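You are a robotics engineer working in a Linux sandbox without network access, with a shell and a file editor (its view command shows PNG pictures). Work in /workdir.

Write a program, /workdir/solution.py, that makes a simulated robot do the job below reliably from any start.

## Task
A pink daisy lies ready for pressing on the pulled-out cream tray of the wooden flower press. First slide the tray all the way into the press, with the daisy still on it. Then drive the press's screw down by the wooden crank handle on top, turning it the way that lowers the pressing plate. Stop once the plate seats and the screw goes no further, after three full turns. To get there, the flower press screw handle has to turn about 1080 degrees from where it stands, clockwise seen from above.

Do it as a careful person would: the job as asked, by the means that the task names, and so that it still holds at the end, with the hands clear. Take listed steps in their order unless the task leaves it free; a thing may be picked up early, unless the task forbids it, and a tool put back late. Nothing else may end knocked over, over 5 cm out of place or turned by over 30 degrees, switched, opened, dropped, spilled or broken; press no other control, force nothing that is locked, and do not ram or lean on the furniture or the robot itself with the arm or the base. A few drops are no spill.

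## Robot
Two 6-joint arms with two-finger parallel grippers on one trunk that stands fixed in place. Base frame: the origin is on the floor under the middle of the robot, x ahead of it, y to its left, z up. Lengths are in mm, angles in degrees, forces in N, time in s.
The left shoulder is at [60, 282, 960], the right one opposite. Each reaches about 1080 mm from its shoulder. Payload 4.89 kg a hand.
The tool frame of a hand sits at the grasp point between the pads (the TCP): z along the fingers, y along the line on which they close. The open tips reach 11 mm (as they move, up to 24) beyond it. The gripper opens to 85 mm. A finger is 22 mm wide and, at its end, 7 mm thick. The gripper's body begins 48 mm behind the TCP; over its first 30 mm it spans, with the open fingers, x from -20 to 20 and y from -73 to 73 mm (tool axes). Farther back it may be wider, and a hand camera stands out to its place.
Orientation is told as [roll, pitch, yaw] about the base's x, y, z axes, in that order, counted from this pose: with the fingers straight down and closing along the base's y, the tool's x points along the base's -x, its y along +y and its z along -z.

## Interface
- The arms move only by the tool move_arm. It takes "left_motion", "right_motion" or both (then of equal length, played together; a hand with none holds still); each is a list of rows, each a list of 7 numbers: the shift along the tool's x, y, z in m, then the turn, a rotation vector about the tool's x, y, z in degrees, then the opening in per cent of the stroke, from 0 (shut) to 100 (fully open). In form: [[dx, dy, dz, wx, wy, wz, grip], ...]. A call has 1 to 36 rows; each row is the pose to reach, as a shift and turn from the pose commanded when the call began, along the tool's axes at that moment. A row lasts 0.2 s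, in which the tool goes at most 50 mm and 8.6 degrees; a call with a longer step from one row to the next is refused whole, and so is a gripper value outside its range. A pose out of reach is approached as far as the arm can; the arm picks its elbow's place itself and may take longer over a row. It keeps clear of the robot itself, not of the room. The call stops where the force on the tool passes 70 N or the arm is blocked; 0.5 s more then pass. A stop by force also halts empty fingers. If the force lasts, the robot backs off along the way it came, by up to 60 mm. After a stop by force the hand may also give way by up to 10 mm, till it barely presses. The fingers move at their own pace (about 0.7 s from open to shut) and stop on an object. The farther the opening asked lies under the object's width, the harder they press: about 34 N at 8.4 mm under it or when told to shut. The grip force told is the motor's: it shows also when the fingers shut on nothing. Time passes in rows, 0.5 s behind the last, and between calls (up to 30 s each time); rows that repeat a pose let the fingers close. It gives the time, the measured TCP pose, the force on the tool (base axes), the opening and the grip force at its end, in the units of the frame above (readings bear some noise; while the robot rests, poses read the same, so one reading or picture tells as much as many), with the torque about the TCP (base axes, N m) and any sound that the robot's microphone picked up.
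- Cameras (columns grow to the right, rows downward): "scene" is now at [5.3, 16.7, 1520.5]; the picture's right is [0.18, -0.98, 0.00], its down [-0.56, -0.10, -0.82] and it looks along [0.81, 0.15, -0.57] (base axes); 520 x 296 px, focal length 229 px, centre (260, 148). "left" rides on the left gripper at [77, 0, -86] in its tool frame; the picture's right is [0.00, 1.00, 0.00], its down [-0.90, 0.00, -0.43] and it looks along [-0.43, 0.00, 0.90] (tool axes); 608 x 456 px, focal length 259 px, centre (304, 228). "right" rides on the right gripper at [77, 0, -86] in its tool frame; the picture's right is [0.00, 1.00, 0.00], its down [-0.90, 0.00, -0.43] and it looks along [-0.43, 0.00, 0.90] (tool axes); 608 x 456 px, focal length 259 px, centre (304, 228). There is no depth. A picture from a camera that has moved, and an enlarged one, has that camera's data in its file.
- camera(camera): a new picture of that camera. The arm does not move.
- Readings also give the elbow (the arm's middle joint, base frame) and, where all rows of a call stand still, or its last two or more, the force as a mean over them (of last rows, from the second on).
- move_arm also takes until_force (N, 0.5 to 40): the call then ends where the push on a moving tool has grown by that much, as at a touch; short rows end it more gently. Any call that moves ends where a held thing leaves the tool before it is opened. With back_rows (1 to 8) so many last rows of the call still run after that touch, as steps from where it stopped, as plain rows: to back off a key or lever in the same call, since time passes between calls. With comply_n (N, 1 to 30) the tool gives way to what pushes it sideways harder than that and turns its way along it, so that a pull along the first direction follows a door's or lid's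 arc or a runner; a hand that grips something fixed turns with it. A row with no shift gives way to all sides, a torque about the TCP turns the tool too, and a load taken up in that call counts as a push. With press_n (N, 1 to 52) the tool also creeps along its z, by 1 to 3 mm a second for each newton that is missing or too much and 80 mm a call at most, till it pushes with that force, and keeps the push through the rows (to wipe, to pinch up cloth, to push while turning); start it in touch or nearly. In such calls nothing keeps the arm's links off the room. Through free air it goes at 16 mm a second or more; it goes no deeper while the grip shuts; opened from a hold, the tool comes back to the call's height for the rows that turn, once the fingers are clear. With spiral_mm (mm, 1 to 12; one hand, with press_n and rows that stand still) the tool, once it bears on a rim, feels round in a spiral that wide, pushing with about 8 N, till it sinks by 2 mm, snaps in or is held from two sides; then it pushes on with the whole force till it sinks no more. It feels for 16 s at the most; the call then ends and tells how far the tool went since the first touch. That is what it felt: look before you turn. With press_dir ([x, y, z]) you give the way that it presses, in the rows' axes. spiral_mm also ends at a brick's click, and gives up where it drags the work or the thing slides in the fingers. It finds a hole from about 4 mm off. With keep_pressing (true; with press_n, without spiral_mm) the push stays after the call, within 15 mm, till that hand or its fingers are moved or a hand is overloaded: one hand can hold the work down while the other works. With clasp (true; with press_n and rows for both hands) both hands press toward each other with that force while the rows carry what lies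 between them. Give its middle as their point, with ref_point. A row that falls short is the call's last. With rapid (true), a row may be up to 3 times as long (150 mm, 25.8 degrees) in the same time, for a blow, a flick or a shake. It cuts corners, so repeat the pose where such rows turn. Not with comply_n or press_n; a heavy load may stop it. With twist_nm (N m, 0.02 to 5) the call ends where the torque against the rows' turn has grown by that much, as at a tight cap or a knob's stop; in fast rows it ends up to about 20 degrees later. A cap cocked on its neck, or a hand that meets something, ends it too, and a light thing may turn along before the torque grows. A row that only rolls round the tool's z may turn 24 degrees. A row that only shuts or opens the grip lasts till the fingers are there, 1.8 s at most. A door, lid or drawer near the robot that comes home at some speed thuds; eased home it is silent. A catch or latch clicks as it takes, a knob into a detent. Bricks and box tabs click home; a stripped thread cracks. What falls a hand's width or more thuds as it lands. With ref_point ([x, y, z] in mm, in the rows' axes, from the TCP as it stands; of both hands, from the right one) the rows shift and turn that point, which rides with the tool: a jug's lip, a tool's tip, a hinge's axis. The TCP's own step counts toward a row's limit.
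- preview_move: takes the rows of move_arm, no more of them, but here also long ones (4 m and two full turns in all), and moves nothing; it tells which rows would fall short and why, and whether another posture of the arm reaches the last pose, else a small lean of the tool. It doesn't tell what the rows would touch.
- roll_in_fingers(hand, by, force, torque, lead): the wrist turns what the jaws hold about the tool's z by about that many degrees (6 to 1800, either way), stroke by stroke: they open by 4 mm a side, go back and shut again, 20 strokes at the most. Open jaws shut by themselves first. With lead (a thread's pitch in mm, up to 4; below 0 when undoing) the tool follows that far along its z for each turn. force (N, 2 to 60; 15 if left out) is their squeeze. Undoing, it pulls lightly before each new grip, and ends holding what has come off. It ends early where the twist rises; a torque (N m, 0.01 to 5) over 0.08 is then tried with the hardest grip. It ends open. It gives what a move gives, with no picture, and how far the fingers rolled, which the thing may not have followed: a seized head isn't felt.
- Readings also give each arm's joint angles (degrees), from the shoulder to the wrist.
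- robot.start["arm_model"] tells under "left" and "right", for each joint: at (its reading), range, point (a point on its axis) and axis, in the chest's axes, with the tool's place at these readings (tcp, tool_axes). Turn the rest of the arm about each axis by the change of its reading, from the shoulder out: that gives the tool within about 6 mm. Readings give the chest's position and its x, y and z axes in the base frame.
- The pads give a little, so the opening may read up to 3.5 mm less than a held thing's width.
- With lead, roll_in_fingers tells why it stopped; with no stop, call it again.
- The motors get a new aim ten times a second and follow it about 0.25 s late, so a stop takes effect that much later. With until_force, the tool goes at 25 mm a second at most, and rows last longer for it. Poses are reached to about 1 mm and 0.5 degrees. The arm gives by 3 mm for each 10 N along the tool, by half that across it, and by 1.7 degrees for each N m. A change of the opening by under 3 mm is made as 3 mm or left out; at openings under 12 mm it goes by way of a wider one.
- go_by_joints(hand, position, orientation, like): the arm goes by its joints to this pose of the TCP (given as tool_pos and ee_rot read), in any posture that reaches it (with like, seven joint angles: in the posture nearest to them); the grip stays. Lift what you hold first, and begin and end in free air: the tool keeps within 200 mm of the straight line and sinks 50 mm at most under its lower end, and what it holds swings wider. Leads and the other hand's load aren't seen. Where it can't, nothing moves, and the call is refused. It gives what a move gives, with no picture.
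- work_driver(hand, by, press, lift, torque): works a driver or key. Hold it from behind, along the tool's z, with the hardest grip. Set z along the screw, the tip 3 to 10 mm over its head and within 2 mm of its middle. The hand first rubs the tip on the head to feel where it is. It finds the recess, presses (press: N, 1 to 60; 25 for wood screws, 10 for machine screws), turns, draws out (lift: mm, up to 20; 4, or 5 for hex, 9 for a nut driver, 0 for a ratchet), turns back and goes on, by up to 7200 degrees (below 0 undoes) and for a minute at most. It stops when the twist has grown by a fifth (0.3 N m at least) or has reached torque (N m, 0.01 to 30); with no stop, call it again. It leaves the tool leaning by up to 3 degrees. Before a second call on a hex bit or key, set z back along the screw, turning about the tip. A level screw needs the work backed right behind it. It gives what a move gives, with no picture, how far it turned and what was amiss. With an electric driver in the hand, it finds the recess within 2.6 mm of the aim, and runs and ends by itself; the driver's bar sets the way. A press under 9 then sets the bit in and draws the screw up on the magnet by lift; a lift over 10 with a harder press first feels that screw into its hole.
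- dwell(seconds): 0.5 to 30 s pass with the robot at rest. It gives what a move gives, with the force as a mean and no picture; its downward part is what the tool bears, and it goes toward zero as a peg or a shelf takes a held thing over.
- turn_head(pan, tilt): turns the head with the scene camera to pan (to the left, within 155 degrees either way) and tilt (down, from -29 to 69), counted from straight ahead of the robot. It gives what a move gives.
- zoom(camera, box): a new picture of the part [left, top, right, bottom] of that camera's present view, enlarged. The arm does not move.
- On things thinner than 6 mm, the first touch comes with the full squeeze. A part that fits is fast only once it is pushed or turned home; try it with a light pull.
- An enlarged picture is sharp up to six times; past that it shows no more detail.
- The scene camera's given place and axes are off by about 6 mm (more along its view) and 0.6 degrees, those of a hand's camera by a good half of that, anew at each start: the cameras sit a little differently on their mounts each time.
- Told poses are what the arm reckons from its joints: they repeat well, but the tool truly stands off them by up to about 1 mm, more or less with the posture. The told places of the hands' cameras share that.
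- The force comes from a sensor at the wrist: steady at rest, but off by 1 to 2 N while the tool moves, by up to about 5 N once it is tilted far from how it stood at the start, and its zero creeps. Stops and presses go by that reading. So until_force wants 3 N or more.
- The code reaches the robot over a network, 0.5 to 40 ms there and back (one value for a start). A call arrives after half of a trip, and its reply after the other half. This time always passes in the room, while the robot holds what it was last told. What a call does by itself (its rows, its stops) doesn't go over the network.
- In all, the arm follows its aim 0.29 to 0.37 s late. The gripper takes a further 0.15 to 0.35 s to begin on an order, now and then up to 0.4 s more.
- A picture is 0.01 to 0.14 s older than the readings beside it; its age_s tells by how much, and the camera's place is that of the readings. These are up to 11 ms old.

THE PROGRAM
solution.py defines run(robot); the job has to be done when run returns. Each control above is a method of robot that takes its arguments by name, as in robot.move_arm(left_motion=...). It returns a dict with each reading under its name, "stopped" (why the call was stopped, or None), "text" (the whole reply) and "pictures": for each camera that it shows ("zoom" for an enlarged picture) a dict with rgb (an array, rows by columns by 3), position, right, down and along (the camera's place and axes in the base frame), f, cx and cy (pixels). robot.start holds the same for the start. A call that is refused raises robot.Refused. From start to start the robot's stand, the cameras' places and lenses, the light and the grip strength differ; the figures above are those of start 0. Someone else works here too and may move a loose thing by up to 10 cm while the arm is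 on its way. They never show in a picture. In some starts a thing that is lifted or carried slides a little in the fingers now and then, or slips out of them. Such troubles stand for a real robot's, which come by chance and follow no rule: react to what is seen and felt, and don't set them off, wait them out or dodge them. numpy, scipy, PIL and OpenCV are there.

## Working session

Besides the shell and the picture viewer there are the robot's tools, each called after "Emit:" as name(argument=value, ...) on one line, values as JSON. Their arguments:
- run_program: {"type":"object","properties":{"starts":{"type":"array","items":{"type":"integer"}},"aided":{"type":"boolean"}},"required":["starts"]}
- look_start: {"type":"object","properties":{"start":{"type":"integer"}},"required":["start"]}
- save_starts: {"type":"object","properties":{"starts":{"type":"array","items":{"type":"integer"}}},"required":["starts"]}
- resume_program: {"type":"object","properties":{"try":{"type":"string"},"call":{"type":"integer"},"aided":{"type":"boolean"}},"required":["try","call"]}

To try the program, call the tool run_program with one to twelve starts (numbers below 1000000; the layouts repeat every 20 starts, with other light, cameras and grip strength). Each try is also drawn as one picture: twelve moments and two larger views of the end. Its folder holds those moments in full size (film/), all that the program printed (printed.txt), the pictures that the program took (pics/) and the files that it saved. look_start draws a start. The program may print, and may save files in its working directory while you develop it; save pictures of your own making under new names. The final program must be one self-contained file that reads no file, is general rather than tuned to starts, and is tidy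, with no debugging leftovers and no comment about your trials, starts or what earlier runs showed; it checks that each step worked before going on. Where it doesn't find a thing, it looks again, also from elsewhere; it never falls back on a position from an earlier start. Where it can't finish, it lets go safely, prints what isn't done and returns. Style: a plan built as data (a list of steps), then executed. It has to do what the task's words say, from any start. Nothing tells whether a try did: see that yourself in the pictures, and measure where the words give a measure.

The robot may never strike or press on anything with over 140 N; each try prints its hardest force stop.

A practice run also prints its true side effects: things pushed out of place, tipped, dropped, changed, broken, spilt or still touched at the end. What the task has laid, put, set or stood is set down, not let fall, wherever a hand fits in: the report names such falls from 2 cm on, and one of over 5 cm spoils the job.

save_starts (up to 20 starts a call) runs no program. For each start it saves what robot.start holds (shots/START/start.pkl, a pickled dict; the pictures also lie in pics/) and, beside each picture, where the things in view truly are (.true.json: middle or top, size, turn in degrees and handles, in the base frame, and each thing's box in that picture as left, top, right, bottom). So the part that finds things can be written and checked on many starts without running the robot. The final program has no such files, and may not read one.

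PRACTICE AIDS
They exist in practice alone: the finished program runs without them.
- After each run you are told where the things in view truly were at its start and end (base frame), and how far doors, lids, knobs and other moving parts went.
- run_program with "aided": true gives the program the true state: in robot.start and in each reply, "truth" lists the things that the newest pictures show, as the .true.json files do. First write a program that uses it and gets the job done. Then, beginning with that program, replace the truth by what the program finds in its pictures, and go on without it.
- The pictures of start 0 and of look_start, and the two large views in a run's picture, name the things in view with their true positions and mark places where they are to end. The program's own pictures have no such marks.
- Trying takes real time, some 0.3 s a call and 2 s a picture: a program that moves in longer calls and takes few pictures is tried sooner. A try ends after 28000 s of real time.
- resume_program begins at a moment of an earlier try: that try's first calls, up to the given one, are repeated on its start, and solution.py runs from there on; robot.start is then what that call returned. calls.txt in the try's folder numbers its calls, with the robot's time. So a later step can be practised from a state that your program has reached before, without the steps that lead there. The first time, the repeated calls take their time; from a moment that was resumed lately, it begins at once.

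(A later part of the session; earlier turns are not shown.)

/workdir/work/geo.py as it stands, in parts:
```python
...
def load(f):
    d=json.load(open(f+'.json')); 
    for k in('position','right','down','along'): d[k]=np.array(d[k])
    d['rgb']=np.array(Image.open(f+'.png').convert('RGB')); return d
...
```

```bash
cd /workdir && ls work runs && cat work/sol_v1.py
```

```text
runs:
002_start0
003_start2
004_start0
005_start2
006_start1
006_start8
007_start2
007_start3
007_start4
007_start5
007_start6
007_start7

work:
calib.py
collect_tail.py
common.py
geo.py
m.png
mont.py
scenes0.png
scenes1.png
sol_v1.py
t1.py
"""Slide the flower press's tray home, then crank the screw down until the plate seats.

The press is found by fitting a model of its edges to the pictures. It stands loose on the
bench and is light, so every contact is made slowly and ends at a few newtons. The crank's
wooden grip does not spin: the jaws hold it loosely and follow it round in half turns.
Lengths are in mm, angles in degrees, forces in N.
"""
from itertools import product
from typing import Callable, NamedTuple

import cv2
import numpy as np
from scipy.spatial.transform import Rotation

# The press in its own frame: origin on the bench under the screw, z up, tray out along -x.
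BODY, TRAY, PLATE, CRANK = range(4)
TRAY_TRAVEL, PLATE_TRAVEL, SCREW_TRAVEL = 130.0, 24.0, 1080.0
TRAY_LOW, TRAY_HIGH = (-100, -75, 26), (70, 75, 32)
BAR_X, BAR_Z = -130.0, 29.0
CRANK_RADIUS, GRIP_RADIUS = 60.0, 10.0
DAISY_WIDTH = 55.0
BLOCKS = [  # part, low corner, high corner, rounding of the edges
    (BODY, (-90, -110, 4), (90, 110, 24), 2.5),
    (BODY, (-25, -110, 115), (25, 110, 140), 2.5),
    (TRAY, TRAY_LOW, TRAY_HIGH, 1.5),
    (PLATE, (-69, -80, 57), (69, 80, 76), 2.5),
]
RODS = [  # part, one end, other end, radius
    (BODY, (0, -95, 24), (0, -95, 115), 6),
    (BODY, (0, 95, 24), (0, 95, 115), 6),
    (TRAY, (BAR_X, -30, BAR_Z), (BAR_X, 30, BAR_Z), 3.5),
    (TRAY, (BAR_X, -30, BAR_Z), (-100, -30, BAR_Z), 3.5),
    (TRAY, (BAR_X, 30, BAR_Z), (-100, 30, BAR_Z), 3.5),
    (PLATE, (0, 0, 76), (0, 0, 103), 11),
    (CRANK, (-CRANK_RADIUS, 0, 182), (-8, 0, 182), 4.5),
    (CRANK, (-CRANK_RADIUS, 0, 186), (-CRANK_RADIUS, 0, 236), GRIP_RADIUS),
]

# The robot.
STROKE, MOST_ROWS = 85.0, 36
SHUT, LOOSE, OPEN = 0.0, 33.0, STROKE
FINGERS_DOWN = np.diag([-1.0, 1.0, -1.0])
PARKING = (350.0, 330.0, 1330.0)
HEAD_POSES = [(0, 38), (0, 52), (30, 40), (-30, 40), (0, 24), (55, 40), (-55, 40)]

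# The work, in the press's frame.
PUSH_HEIGHT, PUSH_TILT, PUSH_LEAD = 37.0, 20.0, 18.5   # lead: from the TCP to the bar it touches
CRANK_HEIGHT, CRANK_TILTS = 219.0, (25.0, 35.0, 45.0)
WRIST_SWING = 55.0
CRANK_LAG = np.degrees((LOOSE / 2 - GRIP_RADIUS) / CRANK_RADIUS)
CLEAR_HEIGHT = 300.0
TOUCH, GUARD = 4.5, 6.0
WELL_SEEN = 0.55


class Failed(Exception):
    """A step did not do what it should."""


class Press(NamedTuple):
    """Where the press stands, and how its tray, plate and crank (clockwise) stand in it."""
    x: float
    y: float
    z: float
    yaw: float = 0.0
    out: float = TRAY_TRAVEL
    drop: float = 0.0
    turn: float = 0.0

    def frames(self):
        """The axes and origins of the four parts in the base frame."""
        axes, origin = about_z(self.yaw), np.array(self[:3])
        return (np.array([axes, axes, axes, about_z(self.yaw - self.turn)]),
                np.array([origin, origin - self.out * axes[:, 0], origin - [0, 0, self.drop], origin]))

    def place(self, point, part=BODY):
        axes, origins = self.frames()
        return np.asarray(point, float) @ axes[part].T + origins[part]

    def apart(self, other):
        """About how far the body's corners lie from those of the other pose."""
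        shift = np.linalg.norm(np.subtract(self[:3], other[:3]))
        return shift + 100 * np.radians(abs(wrap(self.yaw - other.yaw)))


def about_z(angle):
    c, s = np.cos(np.radians(angle)), np.sin(np.radians(angle))
    return np.array([[c, -s, 0], [s, c, 0], [0, 0, 1]])


def wrap(angle, period=360.0):
    return (angle + period / 2) % period - period / 2


def unit(vectors):
    return vectors / np.maximum(np.linalg.norm(vectors, axis=-1, keepdims=True), 1e-9)


def tool_axes(tilt, yaw):
    """Fingers leaning forward by tilt toward the direction yaw, closing level."""
    return Rotation.from_euler("xyz", [0, -tilt, yaw], degrees=True).as_matrix() @ FINGERS_DOWN


# ---------------------------------------------------------------------------- seeing

def sample_edges(spacing=5.0):
    """Points along the model's edges: part, core line, direction, radius, side, two faces."""
    lines, eye, none = [], np.eye(3), np.zeros(3)
    for part, low, high, radius in BLOCKS:
        middle, half = np.add(low, high) / 2, np.subtract(high, low) / 2 - radius
        for axis, first, second in product(range(3), (-1, 1), (-1, 1)):
            faces = first * eye[axis - 1], second * eye[axis - 2]
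            centre, reach = middle + half * sum(faces), half * eye[axis]
            lines.append((part, centre - reach, centre + reach, radius, 0, *faces))
    for (part, start, end, radius), side in product(RODS, (-1, 1)):
        lines.append((part, np.array(start, float), np.array(end, float), radius, side, none, none))
    samples = []
    for part, start, end, *rest in lines:
        length = np.linalg.norm(end - start)
        for share in np.arange(4.0, length - 3.0, spacing / (2 if part == CRANK else 1)) / length:
            samples.append((part, start + share * (end - start), (end - start) / length, *rest))
    return [np.array(column) for column in zip(*samples)]


EDGES = sample_edges()
SOLIDS = ([(part, np.add(low, 0.7 * r), np.subtract(high, 0.7 * r)) for part, low, high, r in BLOCKS]
          + [(part, np.minimum(a, b) - 0.65 * r, np.maximum(a, b) + 0.65 * r) for part, a, b, r in RODS])


class Outline(NamedTuple):
    """The edge points that a camera sees, each in its part's frame."""
    parts: np.ndarray
    points: np.ndarray
    directions: np.ndarray
    contour: np.ndarray

    def only(self, chosen):
        return Outline(*(column[chosen] for column in self))

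    def placed(self, press, along=0.0):
        axes, origins = press.frames()
        local = self.points + along * self.directions
        return np.einsum("nij,nj->ni", axes[self.parts], local) + origins[self.parts]


class View:
    """A picture, its camera (set right by the mount's error) and the fingers in its way."""

    def __init__(self, picture, hand=None):
        self.rgb = np.asarray(picture["rgb"], np.float32)
        self.size = np.array(self.rgb.shape[1::-1])
        self.told_eye = np.array(picture["position"], float)
        self.told_axes = np.column_stack([picture[name] for name in ("right", "down", "along")])
        self.focal, self.centre = picture["f"], np.array([picture["cx"], picture["cy"]])
        self.fingers = hand.solids() if hand else []
        self.set_mount(hand.mount if hand else np.zeros(6))
        smooth = cv2.GaussianBlur(self.rgb, (0, 0), 0.8)
        level = cv2.GaussianBlur(self.rgb, (0, 0), 4.0) + 15
        contrasts = np.float32([[1 / 3, 1 / 3, 1 / 3], [2, 0, -2], [4, -4, 0]]).T
        self.slopes = [cv2.Sobel(smooth, cv2.CV_32F, *order, scale=1 / 8) / level @ contrasts
                       for order in ((1, 0), (0, 1))]

    def set_mount(self, mount):
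        self.eye = self.told_eye + self.told_axes @ mount[:3]
        self.axes = self.told_axes @ Rotation.from_rotvec(mount[3:], degrees=True).as_matrix()

    def project(self, points):
        seen = (points - self.eye) @ self.axes
        return self.centre + self.focal * seen[..., :2] / np.maximum(seen[..., 2:], 1.0)

    def rays(self, pixels):
        flat = (pixels - self.centre) / self.focal
        return np.column_stack([flat, np.ones(len(flat))]) @ self.axes.T

    def shows(self, points, press):
        """Which points lie in the picture, hidden neither by the press nor by the fingers."""
        pixels = self.project(points)
        shown = np.all((pixels > 6) & (pixels < self.size - 6), axis=1)
        frames = list(zip(*press.frames()))
        for axes, origin, low, high in [(*frames[p], a, b) for p, a, b in SOLIDS] + self.fingers:
            start, way = (points - origin) @ axes, (self.eye - points) @ axes + 1e-9
            one, other = (low - start) / way, (high - start) / way
            enters, leaves = np.minimum(one, other).max(1), np.maximum(one, other).min(1)
            shown &= np.maximum(enters, 0) >= np.minimum(leaves, 1)
        return shown

    def outline(self, press):
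        parts, core, directions, radius, side, face1, face2 = EDGES
        axes, origins = press.frames()
        sight = np.einsum("pi,pij->pj", self.eye - origins, axes)[parts] - core
        across = unit(np.cross(directions, sight))
        facing1, facing2 = np.sum(sight * face1, 1) > 0, np.sum(sight * face2, 1) > 0
        crease, corner = facing1 & facing2, unit(face1 + face2)
        outward = across * (side + np.sign(np.sum(across * corner, 1)))[:, None]
        points = core + radius[:, None] * np.where(crease[:, None], corner, outward)
        edges = Outline(parts, points, directions, ~crease).only(facing1 | facing2 | (side != 0))
        return edges.only(self.shows(edges.placed(press), press))

    def trace(self, edges, press):
        """The pixels of edge points, and the directions along and across the edges there."""
        pixels = self.project(edges.placed(press))
        along = unit(self.project(edges.placed(press, 1.0)) - pixels)
        return pixels, along, along[:, ::-1] * [-1, 1]

    def match(self, edges, press, reach):
        """For each edge point: how far off the picture's own edge lies, and how clear it is."""
        pixels, along, across = self.trace(edges, press)
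        if not len(pixels):
            return pixels, across, np.zeros(0), np.zeros(0)
        steps = np.arange(-reach - 0.5, reach + 0.6, 0.5)
        slope = 0
        for shift in (-1.5, 0.0, 1.5):
            spots = (pixels + shift * along)[:, None] + steps[:, None] * across[:, None]
            for image, share in zip(self.slopes, across.T):
                slope = slope + read(image, spots) * share[:, None, None] / 3
        profile = np.linalg.norm(slope, axis=2)
        before, here, after = profile[:, :-2], profile[:, 1:-1], profile[:, 2:]
        clarity = (here >= before) * (here >= after) * np.clip((here - 0.02) / 0.06, 0, 1)
        best = np.arange(len(here)), np.argmax(clarity * np.exp(-1.4 * (steps[1:-1] / reach) ** 2), 1)
        bend = np.minimum(before - 2 * here + after, -1e-6)[best]
        offsets = steps[1:-1][best[1]] + np.clip(0.25 * (before - after)[best] / bend, -0.25, 0.25)
        return pixels, across, offsets, clarity[best]

    def support(self, press, part=None):
        """The share of the model's contour (or of one part's) that the picture bears out."""
        edges = self.outline(press)
        edges = edges.only(edges.contour & ((edges.parts == part) | (part is None)))
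        offsets, clarity = self.match(edges, press, 3.0)[2:]
        needed = 120 if part is None else 15
        return np.sum(clarity * np.exp(-(offsets / 2.0) ** 4)) / max(len(clarity), needed)


def read(image, pixels):
    return cv2.remap(image, np.float32(pixels - 0.5), None, cv2.INTER_LINEAR,
                     borderMode=cv2.BORDER_REPLICATE)


def refine(views, press, leeway, reaches=(8, 5, 3, 2), mount=None):
    """Pull the model onto the pictures' edges. With a mount, the camera's error is fitted too.

    leeway gives the likely error of each of the press's numbers that may change.
    """
    spread = [leeway.get(name, 1e-3) for name in Press._fields]
    start = np.array(press, float)
    values = start.copy()
    if mount is not None:
        spread += [3.5] * 3 + [0.35] * 3
        start, values = np.append(start, np.zeros(6)), np.append(values, mount)
    prior = np.array(spread) ** -2.0

    def posed(view, numbers):
        if mount is not None:
            view.set_mount(numbers[7:])
        return Press(*numbers[:7])

    for reach in reaches:
        found = []
        for view in views:
            edges = view.outline(posed(view, values))
            pixels, across, offsets, clarity = view.match(edges, posed(view, values), reach)
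            slopes = [np.sum((view.project(edges.placed(posed(view, values + nudge))) - pixels)
                             * across, 1) * 100 for nudge in np.eye(len(values)) / 100]
            found.append((np.column_stack(slopes), offsets, clarity * np.where(edges.contour, 1, 0.3)))
        slopes, offsets, clarity = (np.concatenate(column) for column in zip(*found))
        step = np.zeros(len(values))
        for _ in range(8):
            misses = (slopes @ step - offsets) / max(0.8, reach / 3)
            weighted = slopes.T * (0.25 * clarity / (1 + misses ** 2))
            step = np.linalg.solve(weighted @ slopes + np.diag(prior),
                                   weighted @ offsets + prior * (start - values))
        values = values + step
    for view in views:
        press = posed(view, values)
    return press, values[7:]


def search(view, guess, radius, yaws, heights=(0,), keep=6):
    """The poses round the guess whose contours lie best on edges that run the same way."""
    maps = []
    for angle in np.radians(np.arange(0, 180, 15)):
        c, s = np.cos(angle), np.sin(angle)
        across = np.linalg.norm(c * view.slopes[0] + s * view.slopes[1], axis=2)
        along = np.linalg.norm(s * view.slopes[0] - c * view.slopes[1], axis=2)
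        strength = np.float32(np.clip((across - 2 * along) / 0.1, 0, 1))
        near = cv2.GaussianBlur(cv2.dilate(strength, np.ones((3, 3))), (0, 0), 1.5)
        maps.append(np.pad(near - cv2.blur(near, (31, 31)), 1))
    maps = np.array(maps)
    line = np.arange(-radius, radius + 1.0, 5.0)
    shifts = np.array([(x, y, 0) for x in line for y in line if np.hypot(x, y) <= radius])
    scored = []
    for yaw, height in product(yaws, heights):
        press = guess._replace(yaw=guess.yaw + yaw, z=guess.z + height)
        edges = view.outline(press)
        edges = edges.only(np.flatnonzero(edges.contour & (edges.parts != CRANK))[::2])
        across = view.trace(edges, press)[2]
        turned = np.round(np.degrees(np.arctan2(across[:, 1], across[:, 0])) / 15).astype(int) % 12
        pixels = view.project(edges.placed(press) + shifts[:, None])
        pixels = np.clip(pixels + 1, 0, view.size + 1).astype(int)
        scores = maps[turned, pixels[..., 1], pixels[..., 0]].sum(1) / max(len(turned), 60)
        scored += [(scores[i], press._replace(x=press.x + shifts[i, 0], y=press.y + shifts[i, 1]))
                   for i in np.argsort(-scores)[:5]]
    poses = []
    for _, press in sorted(scored, reverse=True):
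        if len(poses) < keep and all(press.apart(other) > 12 for other in poses):
            poses.append(press)
    return poses


def best_fit(view, guesses, leeway):
    fits = [refine([view], guess, leeway)[0] for guess in guesses]
    return max(((view.support(press), press) for press in fits), default=(0.0, None))


def scan(view, press, name, part, values):
    """Try one moving part in all its positions and keep the one that the picture bears out."""
    press = max((press._replace(**{name: value}) for value in values),
< truncated lines 343-426 >
...ition, axes, pace):
        turn = Rotation.from_matrix(self.axes.T @ axes).as_rotvec()
        way = position - self.position
        count = int(max(np.linalg.norm(way) / pace, np.degrees(np.linalg.norm(turn)) / 7)) + 1
        return [(self.position + share * way, self.axes @ Rotation.from_rotvec(share * turn).as_matrix())
                for share in np.linspace(0, 1, count + 1)[1:]]

    def feel(self, position, pace, force):
        """Go straight toward the position. Tells whether the hand met that force on the way."""
        return self.follow(self.line(position, self.axes, pace), until_force=force)

    def go(self, position, axes=None, opening=None, pace=30.0, **options):
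        """Go straight through free air and come to rest."""
        self.opening = self.opening if opening is None else opening
        poses = self.line(np.asarray(position, float), self.axes if axes is None else axes, pace)
        if self.follow(poses + poses[-1:], **options):
            raise Failed("the hand met something on its way")
        if np.linalg.norm(self.position - position) > 8:
            raise Failed("the hand cannot reach its place")

    def go_over(self, position, axes, height):
        """Go with open jaws, keeping to that height at least between rising and sinking."""
        for corner, turn in ((self.position, self.axes), (position, axes)):
            if corner[2] < height - 20:
                self.go([*corner[:2], height], turn, OPEN)
        self.go(position, axes, OPEN)

    def park(self):
        self.go(np.multiply(PARKING, (1, self.outward, 1)), FINGERS_DOWN, OPEN)

    def look(self):
        reply = self.robot.camera(camera=self.side)
        return View(reply["pictures"][self.side], self)


class Crank:
    """The hand's way round the screw, with the pads across the grip's path.

    Angles count clockwise like the press's turn. The wrist follows through half a turn and
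    then swings back about the grip, so that the other pad pushes for the next half.
    """

    def __init__(self, hand, press):
        self.hand, self.press = hand, press
        ahead = np.array(press[:2]) - hand.shoulder[:2]
        self.heading = np.degrees(np.arctan2(ahead[1], ahead[0]))
        self.angle = press.turn
        self.stroke_end = self.angle + (press.yaw - self.angle - self.heading + 90) % 180
        for self.tilt in CRANK_TILTS:
            ends = (self.stroke_end, self.stroke_end + 180)
            if all(hand.reaches([self.pose(end - back, end) for back in range(180, -1, -15)])
                   for end in ends):
                return
        raise Failed("the crank's circle is out of reach")

    def pose(self, angle, stroke_end=None):
        to_go = (self.stroke_end if stroke_end is None else stroke_end) - angle
        yaw = self.heading + np.clip(to_go - 90, -WRIST_SWING, WRIST_SWING)
        grip = self.press._replace(turn=angle).place((-CRANK_RADIUS, 0, CRANK_HEIGHT), CRANK)
        return grip, tool_axes(self.tilt, yaw)

    def advance(self, goal, pace, force):
        """Turn toward the goal, to the stroke's end at most. Tells whether the force ended it."""
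        if self.stroke_end - self.angle < 3:
            self.stroke_end += 180
            self.hand.go(*self.pose(self.angle))
        goal = min(goal, self.stroke_end)
        angles = [self.angle]
        while angles[-1] < goal:
            gently = np.clip((angles[-1] - self.angle) / 5, min(2.0, pace), pace)
            angles.append(min(angles[-1] + gently, goal))
        met = self.hand.follow([self.pose(angle) for angle in angles[1:]], until_force=force)
        x, y, _ = about_z(-self.press.yaw) @ (self.hand.position - self.press[:3])
        self.angle = goal + wrap(np.degrees(np.arctan2(y, -x)) - goal + 90) - 90
        return met


# ---------------------------------------------------------------------------- the job

class Job:
    """The steps of the job, and what they have found out so far."""

    def __init__(self, robot):
        self.robot = robot
        self.hands = {side: Hand(robot, side, robot.start) for side in ("left", "right")}
        self.hand = self.press = self.crank = self.first_turn = None

    def park_hands(self):
        for hand in self.hands.values():
            hand.park()

    def head_views(self):
        height, width = self.robot.start["pictures"]["scene"]["rgb"].shape[:2]
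        box = [width // 4, height // 4, 3 * width // 4, 3 * height // 4]
        for pan, tilt in HEAD_POSES:
            self.robot.turn_head(pan=pan, tilt=tilt)
            yield View(self.robot.zoom(camera="scene", box=box)["pictures"]["zoom"])

    def find_press(self):
        """Look round with the head for the press: near a pink daisy, or near where it just was."""
        leeway = dict(x=20, y=20, z=20, yaw=8)
        for view in self.head_views():
            guesses = [self.press] if self.press else [
                Press(*place + (TRAY_TRAVEL, 0, -TRAY_HIGH[2])) for place in pink_flowers(view)]
            poses = [pose for guess in guesses
                     for pose in search(view, guess, 160, range(-42, 43, 6), (-40, -20, 0, 20, 40))]
            support, press = best_fit(view, poses, leeway)
            if support > WELL_SEEN:
                self.press = press
                self.hand = self.hand or self.hands["left" if press.y >= 0 else "right"]
                return
        raise Failed("the flower press is nowhere to be seen")

    def stance(self, x, y, z, tilt, yaw=0.0):
        """A pose of the hand, given in the press's frame for the left one."""
        side = self.hand.outward
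        return self.press.place((x, side * y, z)), tool_axes(tilt, self.press.yaw + side * yaw)

    def sight_press(self):
        """Find the press anew in the hand's picture. Gives the view and how far off it was."""
        view, before = self.hand.look(), self.press
        leeway = dict(x=10, y=10, z=10, yaw=4, out=3)
        for radius, yaws in ((30, (-4, 0, 4)), (130, range(-36, 37, 4))):
            support, press = best_fit(view, [before] + search(view, before, radius, yaws), leeway)
            if support > WELL_SEEN:
                self.press = press
                return view, press.apart(before)
        raise Failed("the hand's camera does not show the press")

    def measure_press(self):
        """Fit the press and the camera's mount to views from the side, from above and from low."""
        views, poses = [], []
        for stance in ((-110, 130, CLEAR_HEIGHT, 15, -65), (-200, 0, CLEAR_HEIGHT, 15)):
            self.hand.go_over(*self.stance(*stance), self.press.z + CLEAR_HEIGHT)
            views.append(self.sight_press()[0])
            poses.append(self.press)
        self.press = scan(views[-1], self.press, "out", TRAY, np.arange(0, TRAY_TRAVEL + 1, 2))
        self.hand.go(*self.stance(BAR_X - self.press.out - 45, 0, 100, 30))
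        views.append(self.sight_press()[0])
        if any(self.press.apart(pose) > 25 for pose in poses):
            raise Failed("the press has moved between the views")
        self.press, mount = refine(views, self.press, dict(x=20, y=20, z=20, yaw=4, out=3),
                                   (8, 6, 4, 3, 2, 2), self.hand.mount)
        if min(view.support(self.press) for view in views) < WELL_SEEN:
            raise Failed("the views of the press do not agree")
        self.hand.mount = mount
        if max(pink_on_tray(view, self.press) for view in views[1:]) < 300 and self.press.out > 60:
            raise Failed("the daisy is not on the tray")

    def push_tray(self):
        """Push the tray's bar with the shut fingertips until the tray meets its stop."""
        def behind_bar(out):
            return self.stance(BAR_X - PUSH_LEAD - out, 0, PUSH_HEIGHT, PUSH_TILT)

        start, axes = behind_bar(self.press.out + 22)
        self.hand.go(start + [0, 0, 35], axes, SHUT, pace=8)
        self.hand.go(start, pace=5, until_force=GUARD)
        if self.press.out > 12:
            self.hand.feel(behind_bar(self.press.out - 4)[0], 2.5, GUARD)
            self.hand.feel(behind_bar(8)[0], 5.0, GUARD)
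        met = self.hand.feel(behind_bar(-8)[0], 1.0, TOUCH)
        short = (behind_bar(0)[0] - self.hand.position) @ about_z(self.press.yaw)[:, 0]
        self.hand.go(behind_bar(short + 30)[0], pace=8)
        if not met or abs(short) > 6:
            raise Failed("the tray's stop was not felt where it should be")
        self.press = self.press._replace(out=0.0)

    def check_tray(self):
        """Look in under the plate: the tray has to be home and the daisy on it."""
        for stance in ((-190, 0, 90, 45), (-175, 0, 75, 50), (-190, 25, 100, 45, -8)):
            self.hand.go(*self.stance(*stance), OPEN, pace=12)
            view = self.sight_press()[0]
            self.press = scan(view, self.press, "out", TRAY, np.arange(0, TRAY_TRAVEL + 1, 2))
            if self.press.out > 3:
                raise Failed("the tray is not all the way in")
            if pink_on_tray(view, self.press) > 150:
                return
        raise Failed("the daisy does not show under the plate")

    def sight_crank(self):
        """Look at the press from above, and find how the crank and the plate stand."""
        self.hand.go_over(*self.stance(-140, 0, CLEAR_HEIGHT, 20), self.press.z + CLEAR_HEIGHT)
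        view = self.sight_press()[0]
        self.press = scan(view, self.press, "turn", CRANK, self.press.turn + np.arange(-180, 180, 2))
        if view.support(self.press, CRANK) < 0.3:
            raise Failed("the crank does not show")
        return view

    def take_crank(self):
        """Lower the jaws round the wooden grip and close them until they hold it loosely."""
        self.sight_crank()
        if self.first_turn is None:
            self.first_turn = self.press.turn
        self.crank = Crank(self.hand, self.press)
        grip, axes = self.crank.pose(self.press.turn)
        self.hand.go_over(grip - 70 * axes[:, 2], axes, self.press.z + CLEAR_HEIGHT - 20)
        if self.sight_press()[1] > 6:
            raise Failed("the press has moved under the hand")
        self.hand.go(grip, axes, pace=5, until_force=GUARD)
        self.hand.go(grip, axes, LOOSE)
        self.check_grip(self.crank.angle)

    def check_grip(self, turn):
        """See that the press stands where it stood and that the grip is between the pads."""
        self.press = self.press._replace(
            turn=turn, drop=PLATE_TRAVEL * (turn - self.first_turn) / SCREW_TRAVEL)
        view = self.hand.look()
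        seen = refine([view], self.press, dict(x=3, y=3, z=2, yaw=2, turn=4))[0]
        if view.support(seen) < 0.4 or seen.apart(self.crank.press) > 8:
            raise Failed("the press does not stand where it stood")
        if view.support(seen, CRANK) < 0.3 or abs(seen.turn - turn) > 10:
            raise Failed("the grip is not between the pads")

    def turn_crank(self):
        """Crank in half turns until the plate is close to its seat."""
        goal, stalls = self.first_turn + SCREW_TRAVEL - 20, 0
        while self.crank.angle < goal - 3:
            before = self.crank.angle
            self.crank.advance(goal, 6.5, GUARD)
            self.check_grip(self.crank.angle - CRANK_LAG)
            stalls = stalls + 1 if self.crank.angle - before < 2 else 0
            if stalls == 3:
                raise Failed("the screw is stuck before its third turn is done")

    def seat_plate(self):
        """Creep on until the screw stops, and stops again at the same place."""
        limit, stop = self.first_turn + SCREW_TRAVEL + 60, -np.inf
        for _ in range(12):
            if self.crank.angle > limit - 3:
                break
            if self.crank.advance(limit, 1.2, GUARD):
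                if self.crank.angle - stop < 1.5:
                    self.press = self.press._replace(turn=self.crank.angle - CRANK_LAG, drop=PLATE_TRAVEL)
                    self.hand.go(*self.crank.pose(self.crank.angle - CRANK_LAG), pace=2)
                    return
                stop = self.crank.angle
        raise Failed("the screw's stop was not felt")

    def let_go(self):
        """Open the jaws and draw the hand back until it is clear above the press."""
        hand = self.hand
        if hand and hand.position[2] < self.press.z + CLEAR_HEIGHT - 20:
            hand.go(hand.position, opening=OPEN if hand.opening else SHUT)
            hand.go(hand.position - 70 * hand.axes[:, 2], pace=12)
            hand.go([*hand.position[:2], self.press.z + CLEAR_HEIGHT], opening=OPEN)

    def check_plate(self):
        """See that the crank has made its three turns, the plate is down and the tray is in."""
        view = self.sight_crank()
        self.press = scan(view, self.press, "drop", PLATE, np.arange(0, PLATE_TRAVEL + 1))
        turned = self.press.turn - self.first_turn
        if abs(turned - SCREW_TRAVEL) > 20 or self.press.drop < PLATE_TRAVEL - 4:
            raise Failed("the plate is not down")
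        if self.press.out > 4:
            raise Failed("the tray is no longer all the way in")

    def withdraw(self):
        self.let_go()
        if self.hand:
            self.hand.park()


class Step(NamedTuple):
    name: str
    action: Callable
    again_from: Callable = None   # where the plan is taken up again if this step fails


PLAN = [
    Step("clear the view", Job.park_hands),
    Step("find the press", Job.find_press),
    Step("measure the press and see the daisy", Job.measure_press, Job.find_press),
    Step("slide the tray in", Job.push_tray, Job.find_press),
    Step("see the tray home with the daisy", Job.check_tray, Job.find_press),
    Step("take the crank's grip", Job.take_crank, Job.take_crank),
    Step("turn the crank", Job.turn_crank, Job.take_crank),
    Step("seat the plate", Job.seat_plate, Job.take_crank),
    Step("let go of the crank", Job.let_go),
    Step("see the plate down", Job.check_plate, Job.take_crank),
    Step("take the hand away", Job.withdraw),
]
RETRIES = 8


def run(robot):
    job, index, retries = Job(robot), 0, RETRIES
    while index < len(PLAN):
        step = PLAN[index]
        try:
            step.action(job)
            print("done:", step.name, np.round(job.press or 0, 1), job.hand and job.hand.mount.round(2))
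            index += 1
        except (Failed, robot.Refused) as trouble:
            print(f"could not {step.name}: {trouble}")
            try:
                job.withdraw()
            except (Failed, robot.Refused) as hindrance:
                print(f"could not take the hand away: {hindrance}")
                retries = 0
            if not (retries and step.again_from):
                print("not done:", "; ".join(rest.name for rest in PLAN[index:]))
                return
            retries -= 1
            index = [other.action for other in PLAN].index(step.again_from)
    print(f"The tray is in and the plate is seated; the crank turned "
          f"{job.press.turn - job.first_turn:.0f} degrees.")
```

```bash
cd /workdir && cat work/collect_tail.py; cat work/t1.py; cat work/geo.py; cat work/mont.py; nproc; free -g
```

```text
# ---- data collection with the truth
import pickle
def run(robot):
    data=[]; T={}
    def upd(r):
        for t in r.get('truth',[]): T[t['name']+('' if 'daisy' not in t['name'] or t['centre'][2]>920 else ' other')]=t
    def state():
        h=T['flower press screw handle']; tr=T['flower press blotter tray']
        yaw=np.degrees(np.arctan2(-tr['axis'][1],-tr['axis'][0]))
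        return Press(h['pivot'][0],h['pivot'][1],h['pivot'][2]-171,yaw,tr['now'],h['now']*23.5/1080,h['now'])
    def snap(tag):
        r=robot.camera(camera=hand.side); upd(r)
        data.append(dict(tag=tag,pic=r['pictures'][hand.side],pos=hand.position,axes=hand.axes,opening=hand.opening,press=tuple(state())))
        job.press=state(); print(tag,np.round(job.press,1).tolist(),T.get('pink daisy',{}).get('centre'))
    upd(robot.start); job=Job(robot); job.park_hands()
    for pan,tilt in ((0,38),):
        robot.turn_head(pan=pan,tilt=tilt); r=robot.zoom(camera='scene',box=[130,74,390,222]); upd(r)
        data.append(dict(tag='head',pic=r['pictures']['zoom'],press=tuple(state())))
    job.press=state(); hand=job.hand=job.hands['left']
    for tag,st in (('side',(-110,130,CLEAR_HEIGHT,15,-65)),('top',(-200,0,CLEAR_HEIGHT,15))):
        hand.go_over(*job.stance(*st),job.press.z+CLEAR_HEIGHT); snap(tag)
    hand.go(*job.stance(-305,0,100,30)); snap('low')
    job.push_tray()
    hand.go(*job.stance(-190,0,90,45),OPEN,pace=12); snap('under')
    hand.go_over(*job.stance(-140,0,CLEAR_HEIGHT,20),job.press.z+CLEAR_HEIGHT); snap('above')
    job.first_turn=0; job.crank=cr=Crank(hand,job.press); print('tilt',cr.tilt)
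    grip,axes=cr.pose(0); hand.go_over(grip-70*axes[:,2],axes,job.press.z+CLEAR_HEIGHT-20); snap('hover')
    hand.go(grip,axes,pace=5,until_force=GUARD); hand.go(grip,axes,LOOSE); snap('held')
    while cr.angle<1057:
        m=cr.advance(1060,6.5,GUARD); print(m,cr.angle)
        if cr.angle<400 or cr.angle>900: snap('stroke')
    job.seat_plate(); print(cr.angle); job.let_go()
    hand.go_over(*job.stance(-140,0,CLEAR_HEIGHT,20),job.press.z+CLEAR_HEIGHT); snap('end')
    job.withdraw()
    pickle.dump(data,open('data.pkl','wb'))
import sys,time,pickle,json; sys.path[:0]=['/workdir','/workdir/work']
import numpy as np, solution as S
from geo import load
for f,tr in [('002_start0/pics/002_zoom',(694,20)),('006_start8/pics/006_zoom',(694,20)),('006_start1/pics/005_zoom',(744,70))]:
    v=S.View(load('/workdir/runs/'+f)); t=time.time()
    fl=S.pink_flowers(v); print(f,tr,np.round(fl))
    for p in fl:
        g=S.Press(*p+(130,0,-32))
        ps=S.search(v,g,160,range(-42,43,6),(-40,-20,0,20,40))
        for q in ps:
            r=S.refine([v],q,dict(x=20,y=20,z=20,yaw=8))[0]
            print('   ',np.round(q[:4]),np.round(r[:4],1),round(v.support(r),2))
    print(time.time()-t)
import numpy as np, json, cv2
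from PIL import Image
def load(f):
    d=json.load(open(f+'.json')); 
    for k in('position','right','down','along'): d[k]=np.array(d[k])
    d['rgb']=np.array(Image.open(f+'.png').convert('RGB')); return d
def ray(c,u,v):
    d=c['along']+c['right']*(u-c['cx'])/c['f']+c['down']*(v-c['cy'])/c['f']; return d/np.linalg.norm(d)
def onz(c,u,v,z):
    d=ray(c,u,v); return c['position']+d*(z-c['position'][2])/d[2]
def proj(c,P):
    q=np.asarray(P,float)-c['position']; w=q@c['along']
    return np.stack([c['cx']+c['f']*(q@c['right'])/w,c['cy']+c['f']*(q@c['down'])/w],-1)
def tri(obs):
    A=np.zeros((3,3));b=np.zeros(3)
    for c,u,v in obs:
        d=ray(c,u,v);M=np.eye(3)-np.outer(d,d);A+=M;b+=M@c['position']
    return np.linalg.solve(A,b)
def ortho(c,z,x0,x1,y0,y1,s):
    X,Y=np.meshgrid(np.arange(x0,x1,1/s),np.arange(y0,y1,1/s),indexing='ij')
    uv=proj(c,np.stack([X,Y,np.full_like(X,z)],-1)).astype(np.float32)
    return cv2.remap(c['rgb'],uv[...,0]-.5,uv[...,1]-.5,cv2.INTER_CUBIC)
import sys
from PIL import Image, ImageDraw
out=sys.argv[1]; cols=int(sys.argv[2]); fs=sys.argv[3:]
ims=[Image.open(f).convert('RGB') for f in fs]
w=max(i.width for i in ims); h=max(i.height for i in ims)
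M=Image.new('RGB',(w*cols,h*((len(ims)+cols-1)//cols)))
for k,(i,f) in enumerate(zip(ims,fs)):
    ImageDraw.Draw(i).text((3,3),f[-34:],fill='yellow'); M.paste(i,((k%cols)*w,(k//cols)*h))
M.save(out)
2
               total        used        free      shared  buff/cache   available
Mem:               3           0           3           0           0           3
Swap:              0           0           0
```

```bash
cd /workdir && sed -n 276,375p work/sol_v1.py
```

```text
def search(view, guess, radius, yaws, heights=(0,), keep=6):
    """The poses round the guess whose contours lie best on edges that run the same way."""
    maps = []
    for angle in np.radians(np.arange(0, 180, 15)):
        c, s = np.cos(angle), np.sin(angle)
        across = np.linalg.norm(c * view.slopes[0] + s * view.slopes[1], axis=2)
        along = np.linalg.norm(s * view.slopes[0] - c * view.slopes[1], axis=2)
        strength = np.float32(np.clip((across - 2 * along) / 0.1, 0, 1))
        near = cv2.GaussianBlur(cv2.dilate(strength, np.ones((3, 3))), (0, 0), 1.5)
        maps.append(np.pad(near - cv2.blur(near, (31, 31)), 1))
    maps = np.array(maps)
    line = np.arange(-radius, radius + 1.0, 5.0)
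    shifts = np.array([(x, y, 0) for x in line for y in line if np.hypot(x, y) <= radius])
    scored = []
    for yaw, height in product(yaws, heights):
        press = guess._replace(yaw=guess.yaw + yaw, z=guess.z + height)
        edges = view.outline(press)
        edges = edges.only(np.flatnonzero(edges.contour & (edges.parts != CRANK))[::2])
        across = view.trace(edges, press)[2]
        turned = np.round(np.degrees(np.arctan2(across[:, 1], across[:, 0])) / 15).astype(int) % 12
        pixels = view.project(edges.placed(press) + shifts[:, None])
        pixels = np.clip(pixels + 1, 0, view.size + 1).astype(int)
        scores = maps[turned, pixels[..., 1], pixels[..., 0]].sum(1) / max(len(turned), 60)
        scored += [(scores[i], press._replace(x=press.x + shifts[i, 0], y=press.y + shifts[i, 1]))
                   for i in np.argsort(-scores)[:5]]
    poses = []
    for _, press in sorted(scored, reverse=True):
        if len(poses) < keep and all(press.apart(other) > 12 for other in poses):
            poses.append(press)
    return poses


def best_fit(view, guesses, leeway):
    fits = [refine([view], guess, leeway)[0] for guess in guesses]
    return max(((view.support(press), press) for press in fits), default=(0.0, None))


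def scan(view, press, name, part, values):
    """Try one moving part in all its positions and keep the one that the picture bears out."""
    press = max((press._replace(**{name: value}) for value in values),
                key=lambda trial: view.support(trial, part))
    return refine([view], press, {name: 3.0}, reaches=(3, 2))[0]


def hues(rgb):
    """How much redder and how much bluer than green each pixel is."""
    logs = np.log(cv2.GaussianBlur(rgb, (0, 0), 1.0) + 5)
    return logs[..., 0] - logs[..., 1], logs[..., 2] - logs[..., 1]


def pink_flowers(view):
    """The places of round pink things that lie flat; a daisy's width gives their distance."""
    red, blue = hues(view.rgb)
    mask = np.uint8((red > 0.3) & (red + 2 * blue > 0.35))
    places = []
    for contour in cv2.findContours(mask, cv2.RETR_EXTERNAL, cv2.CHAIN_APPROX_NONE)[0]:
        rays = view.rays(cv2.convexHull(contour)[:, 0] + 0.5)
        if cv2.contourArea(contour) < 40 or rays[:, 2].max() > -0.2:
            continue
        flat = np.float32(rays[:, :2] / -rays[:, 2:])
        middle, radius = cv2.minEnclosingCircle(1000 * flat)
        depth = 1000 * DAISY_WIDTH / (2 * radius)
        if cv2.contourArea(1000 * flat) > 0.7 * np.pi * radius ** 2 and 150 < depth < 1000:
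            places.append(view.eye + depth * np.append(np.divide(middle, 1000), -1))
    return places


def pink_on_tray(view, press):
    """The area, in square mm, that shows pink on the tray's top."""
    x, y = (np.arange(low + 4.0, high - 4.0) for low, high in zip(TRAY_LOW[:2], TRAY_HIGH[:2]))
    grid = np.stack(np.meshgrid(x, y, TRAY_HIGH[2] + 1.0), -1)[:, :, 0]
    points = press.place(grid, TRAY)
    shown = view.shows(points.reshape(-1, 3), press).reshape(grid.shape[:2])
    if not shown.any():
        return 0
    red, blue = (hue - np.median(hue[shown]) for hue in hues(read(view.rgb, view.project(points))))
    return int(np.sum(shown & (red > 0.2) & (blue > 0.08)))


# ---------------------------------------------------------------------------- moving

class Hand:
    """One arm, moved to poses given in the base frame."""

    def __init__(self, robot, side, reading):
        self.robot, self.side = robot, side
        self.outward = 1.0 if side == "left" else -1.0
        self.shoulder = np.array(robot.start["arm_model"][side]["point"][0])
        self.mount = np.zeros(6)
        self.opening = OPEN
        self.take(reading)

    def take(self, reading):
        self.position = np.array(reading[self.side + "_tool_pos"], float)
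        turn = Rotation.from_euler("xyz", reading[self.side + "_ee_rot"], degrees=True)
        self.axes = turn.as_matrix() @ FINGERS_DOWN

    def solids(self):
        """Boxes that enclose the palm, the pads and their links."""
```

```bash
cd /workdir && cat > work/show.py <<'EOF'
import sys,pickle,numpy as np
from PIL import Image, ImageDraw
s=sys.argv[1]
d=pickle.load(open(f'/workdir/runs/007_start{s}/data.pkl','rb'))
M=Image.new('RGB',(608*3,456*4))
for k,e in enumerate([e for e in d][:11]+[d[-1]]):
    im=Image.fromarray(np.asarray(e['pic']['rgb'],np.uint8)); print(e['tag'],im.size,np.round(e['press'],1))
    im.thumbnail((608,456)); ImageDraw.Draw(im).text((3,3),e['tag'],fill='yellow'); M.paste(im,((k%3)*608,(k//3)*456))
M.save('/workdir/work/m.png')
EOF
python3 work/show.py 5
```

```text
head (520, 296) [744.  70. 900.  -0. 130.   0.   0.]
side (608, 456) [744.  70. 900.  -0. 130.   0.   0.]
top (608, 456) [744.  70. 900.  -0. 130.   0.   0.]
low (608, 456) [744.  70. 900.  -0. 130.   0.   0.]
under (608, 456) [744.  70. 900.  -0.   0.   0.   0.]
above (608, 456) [744.  70. 900.  -0.   0.   0.   0.]
hover (608, 456) [744.  70. 900.  -0.   0.   0.   0.]
held (608, 456) [744.  70. 900.  -0.   0.   0.   0.]
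stroke (608, 456) [744.   70.  900.   -0.    0.    2.4 108.9]
stroke (608, 456) [744.   70.  900.   -0.    0.    6.3 289.2]
stroke (608, 456) [ 744.    70.   900.    -0.     0.    22.  1009.6]
end (608, 456) [ 744.    70.   900.    -0.    -0.    23.5 1079. ]
```

```bash
cd /workdir && sed -n 374,430p work/sol_v1.py
```

```text
    def solids(self):
        """Boxes that enclose the palm, the pads and their links."""
        gap = self.opening / 2
        boxes = [((-14, gap - 3, -30), (14, gap + 14, 26)), ((-22, gap - 6, -80), (22, 80, -12)),
                 ((-38, 0, -150), (38, 80, -50))]
        corners = [np.multiply(box, (1, side, 1)) for box in boxes for side in (-1, 1)]
        return [(self.axes, self.position, pair.min(0), pair.max(0)) for pair in corners]

    def motion(self, poses):
        rows = [[*self.axes.T @ (position - self.position) / 1000,
                 *Rotation.from_matrix(self.axes.T @ axes).as_rotvec(degrees=True),
                 100 * self.opening / STROKE] for position, axes in poses]
        return {self.side + "_motion": np.array(rows).tolist()}

    def reaches(self, poses):
        return "fall short" not in self.robot.preview_move(**self.motion(poses))["text"]

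    def follow(self, poses, **options):
        """Go through the poses. Tells whether something stopped the hand."""
        for first in range(0, len(poses), MOST_ROWS):
            reply = self.robot.move_arm(**self.motion(poses[first:first + MOST_ROWS]), **options)
            self.take(reply)
            if reply["stopped"]:
                return True
        return False

    def line(self, position, axes, pace):
        turn = Rotation.from_matrix(self.axes.T @ axes).as_rotvec()
        way = position - self.position
        count = int(max(np.linalg.norm(way) / pace, np.degrees(np.linalg.norm(turn)) / 7)) + 1
        return [(self.position + share * way, self.axes @ Rotation.from_rotvec(share * turn).as_matrix())
                for share in np.linspace(0, 1, count + 1)[1:]]

    def feel(self, position, pace, force):
        """Go straight toward the position. Tells whether the hand met that force on the way."""
        return self.follow(self.line(position, self.axes, pace), until_force=force)

    def go(self, position, axes=None, opening=None, pace=30.0, **options):
        """Go straight through free air and come to rest."""
        self.opening = self.opening if opening is None else opening
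        poses = self.line(np.asarray(position, float), self.axes if axes is None else axes, pace)
        if self.follow(poses + poses[-1:], **options):
            raise Failed("the hand met something on its way")
        if np.linalg.norm(self.position - position) > 8:
            raise Failed("the hand cannot reach its place")

    def go_over(self, position, axes, height):
        """Go with open jaws, keeping to that height at least between rising and sinking."""
        for corner, turn in ((self.position, self.axes), (position, axes)):
            if corner[2] < height - 20:
                self.go([*corner[:2], height], turn, OPEN)
        self.go(position, axes, OPEN)

    def park(self):
        self.go(np.multiply(PARKING, (1, self.outward, 1)), FINGERS_DOWN, OPEN)

    def look(self):
```

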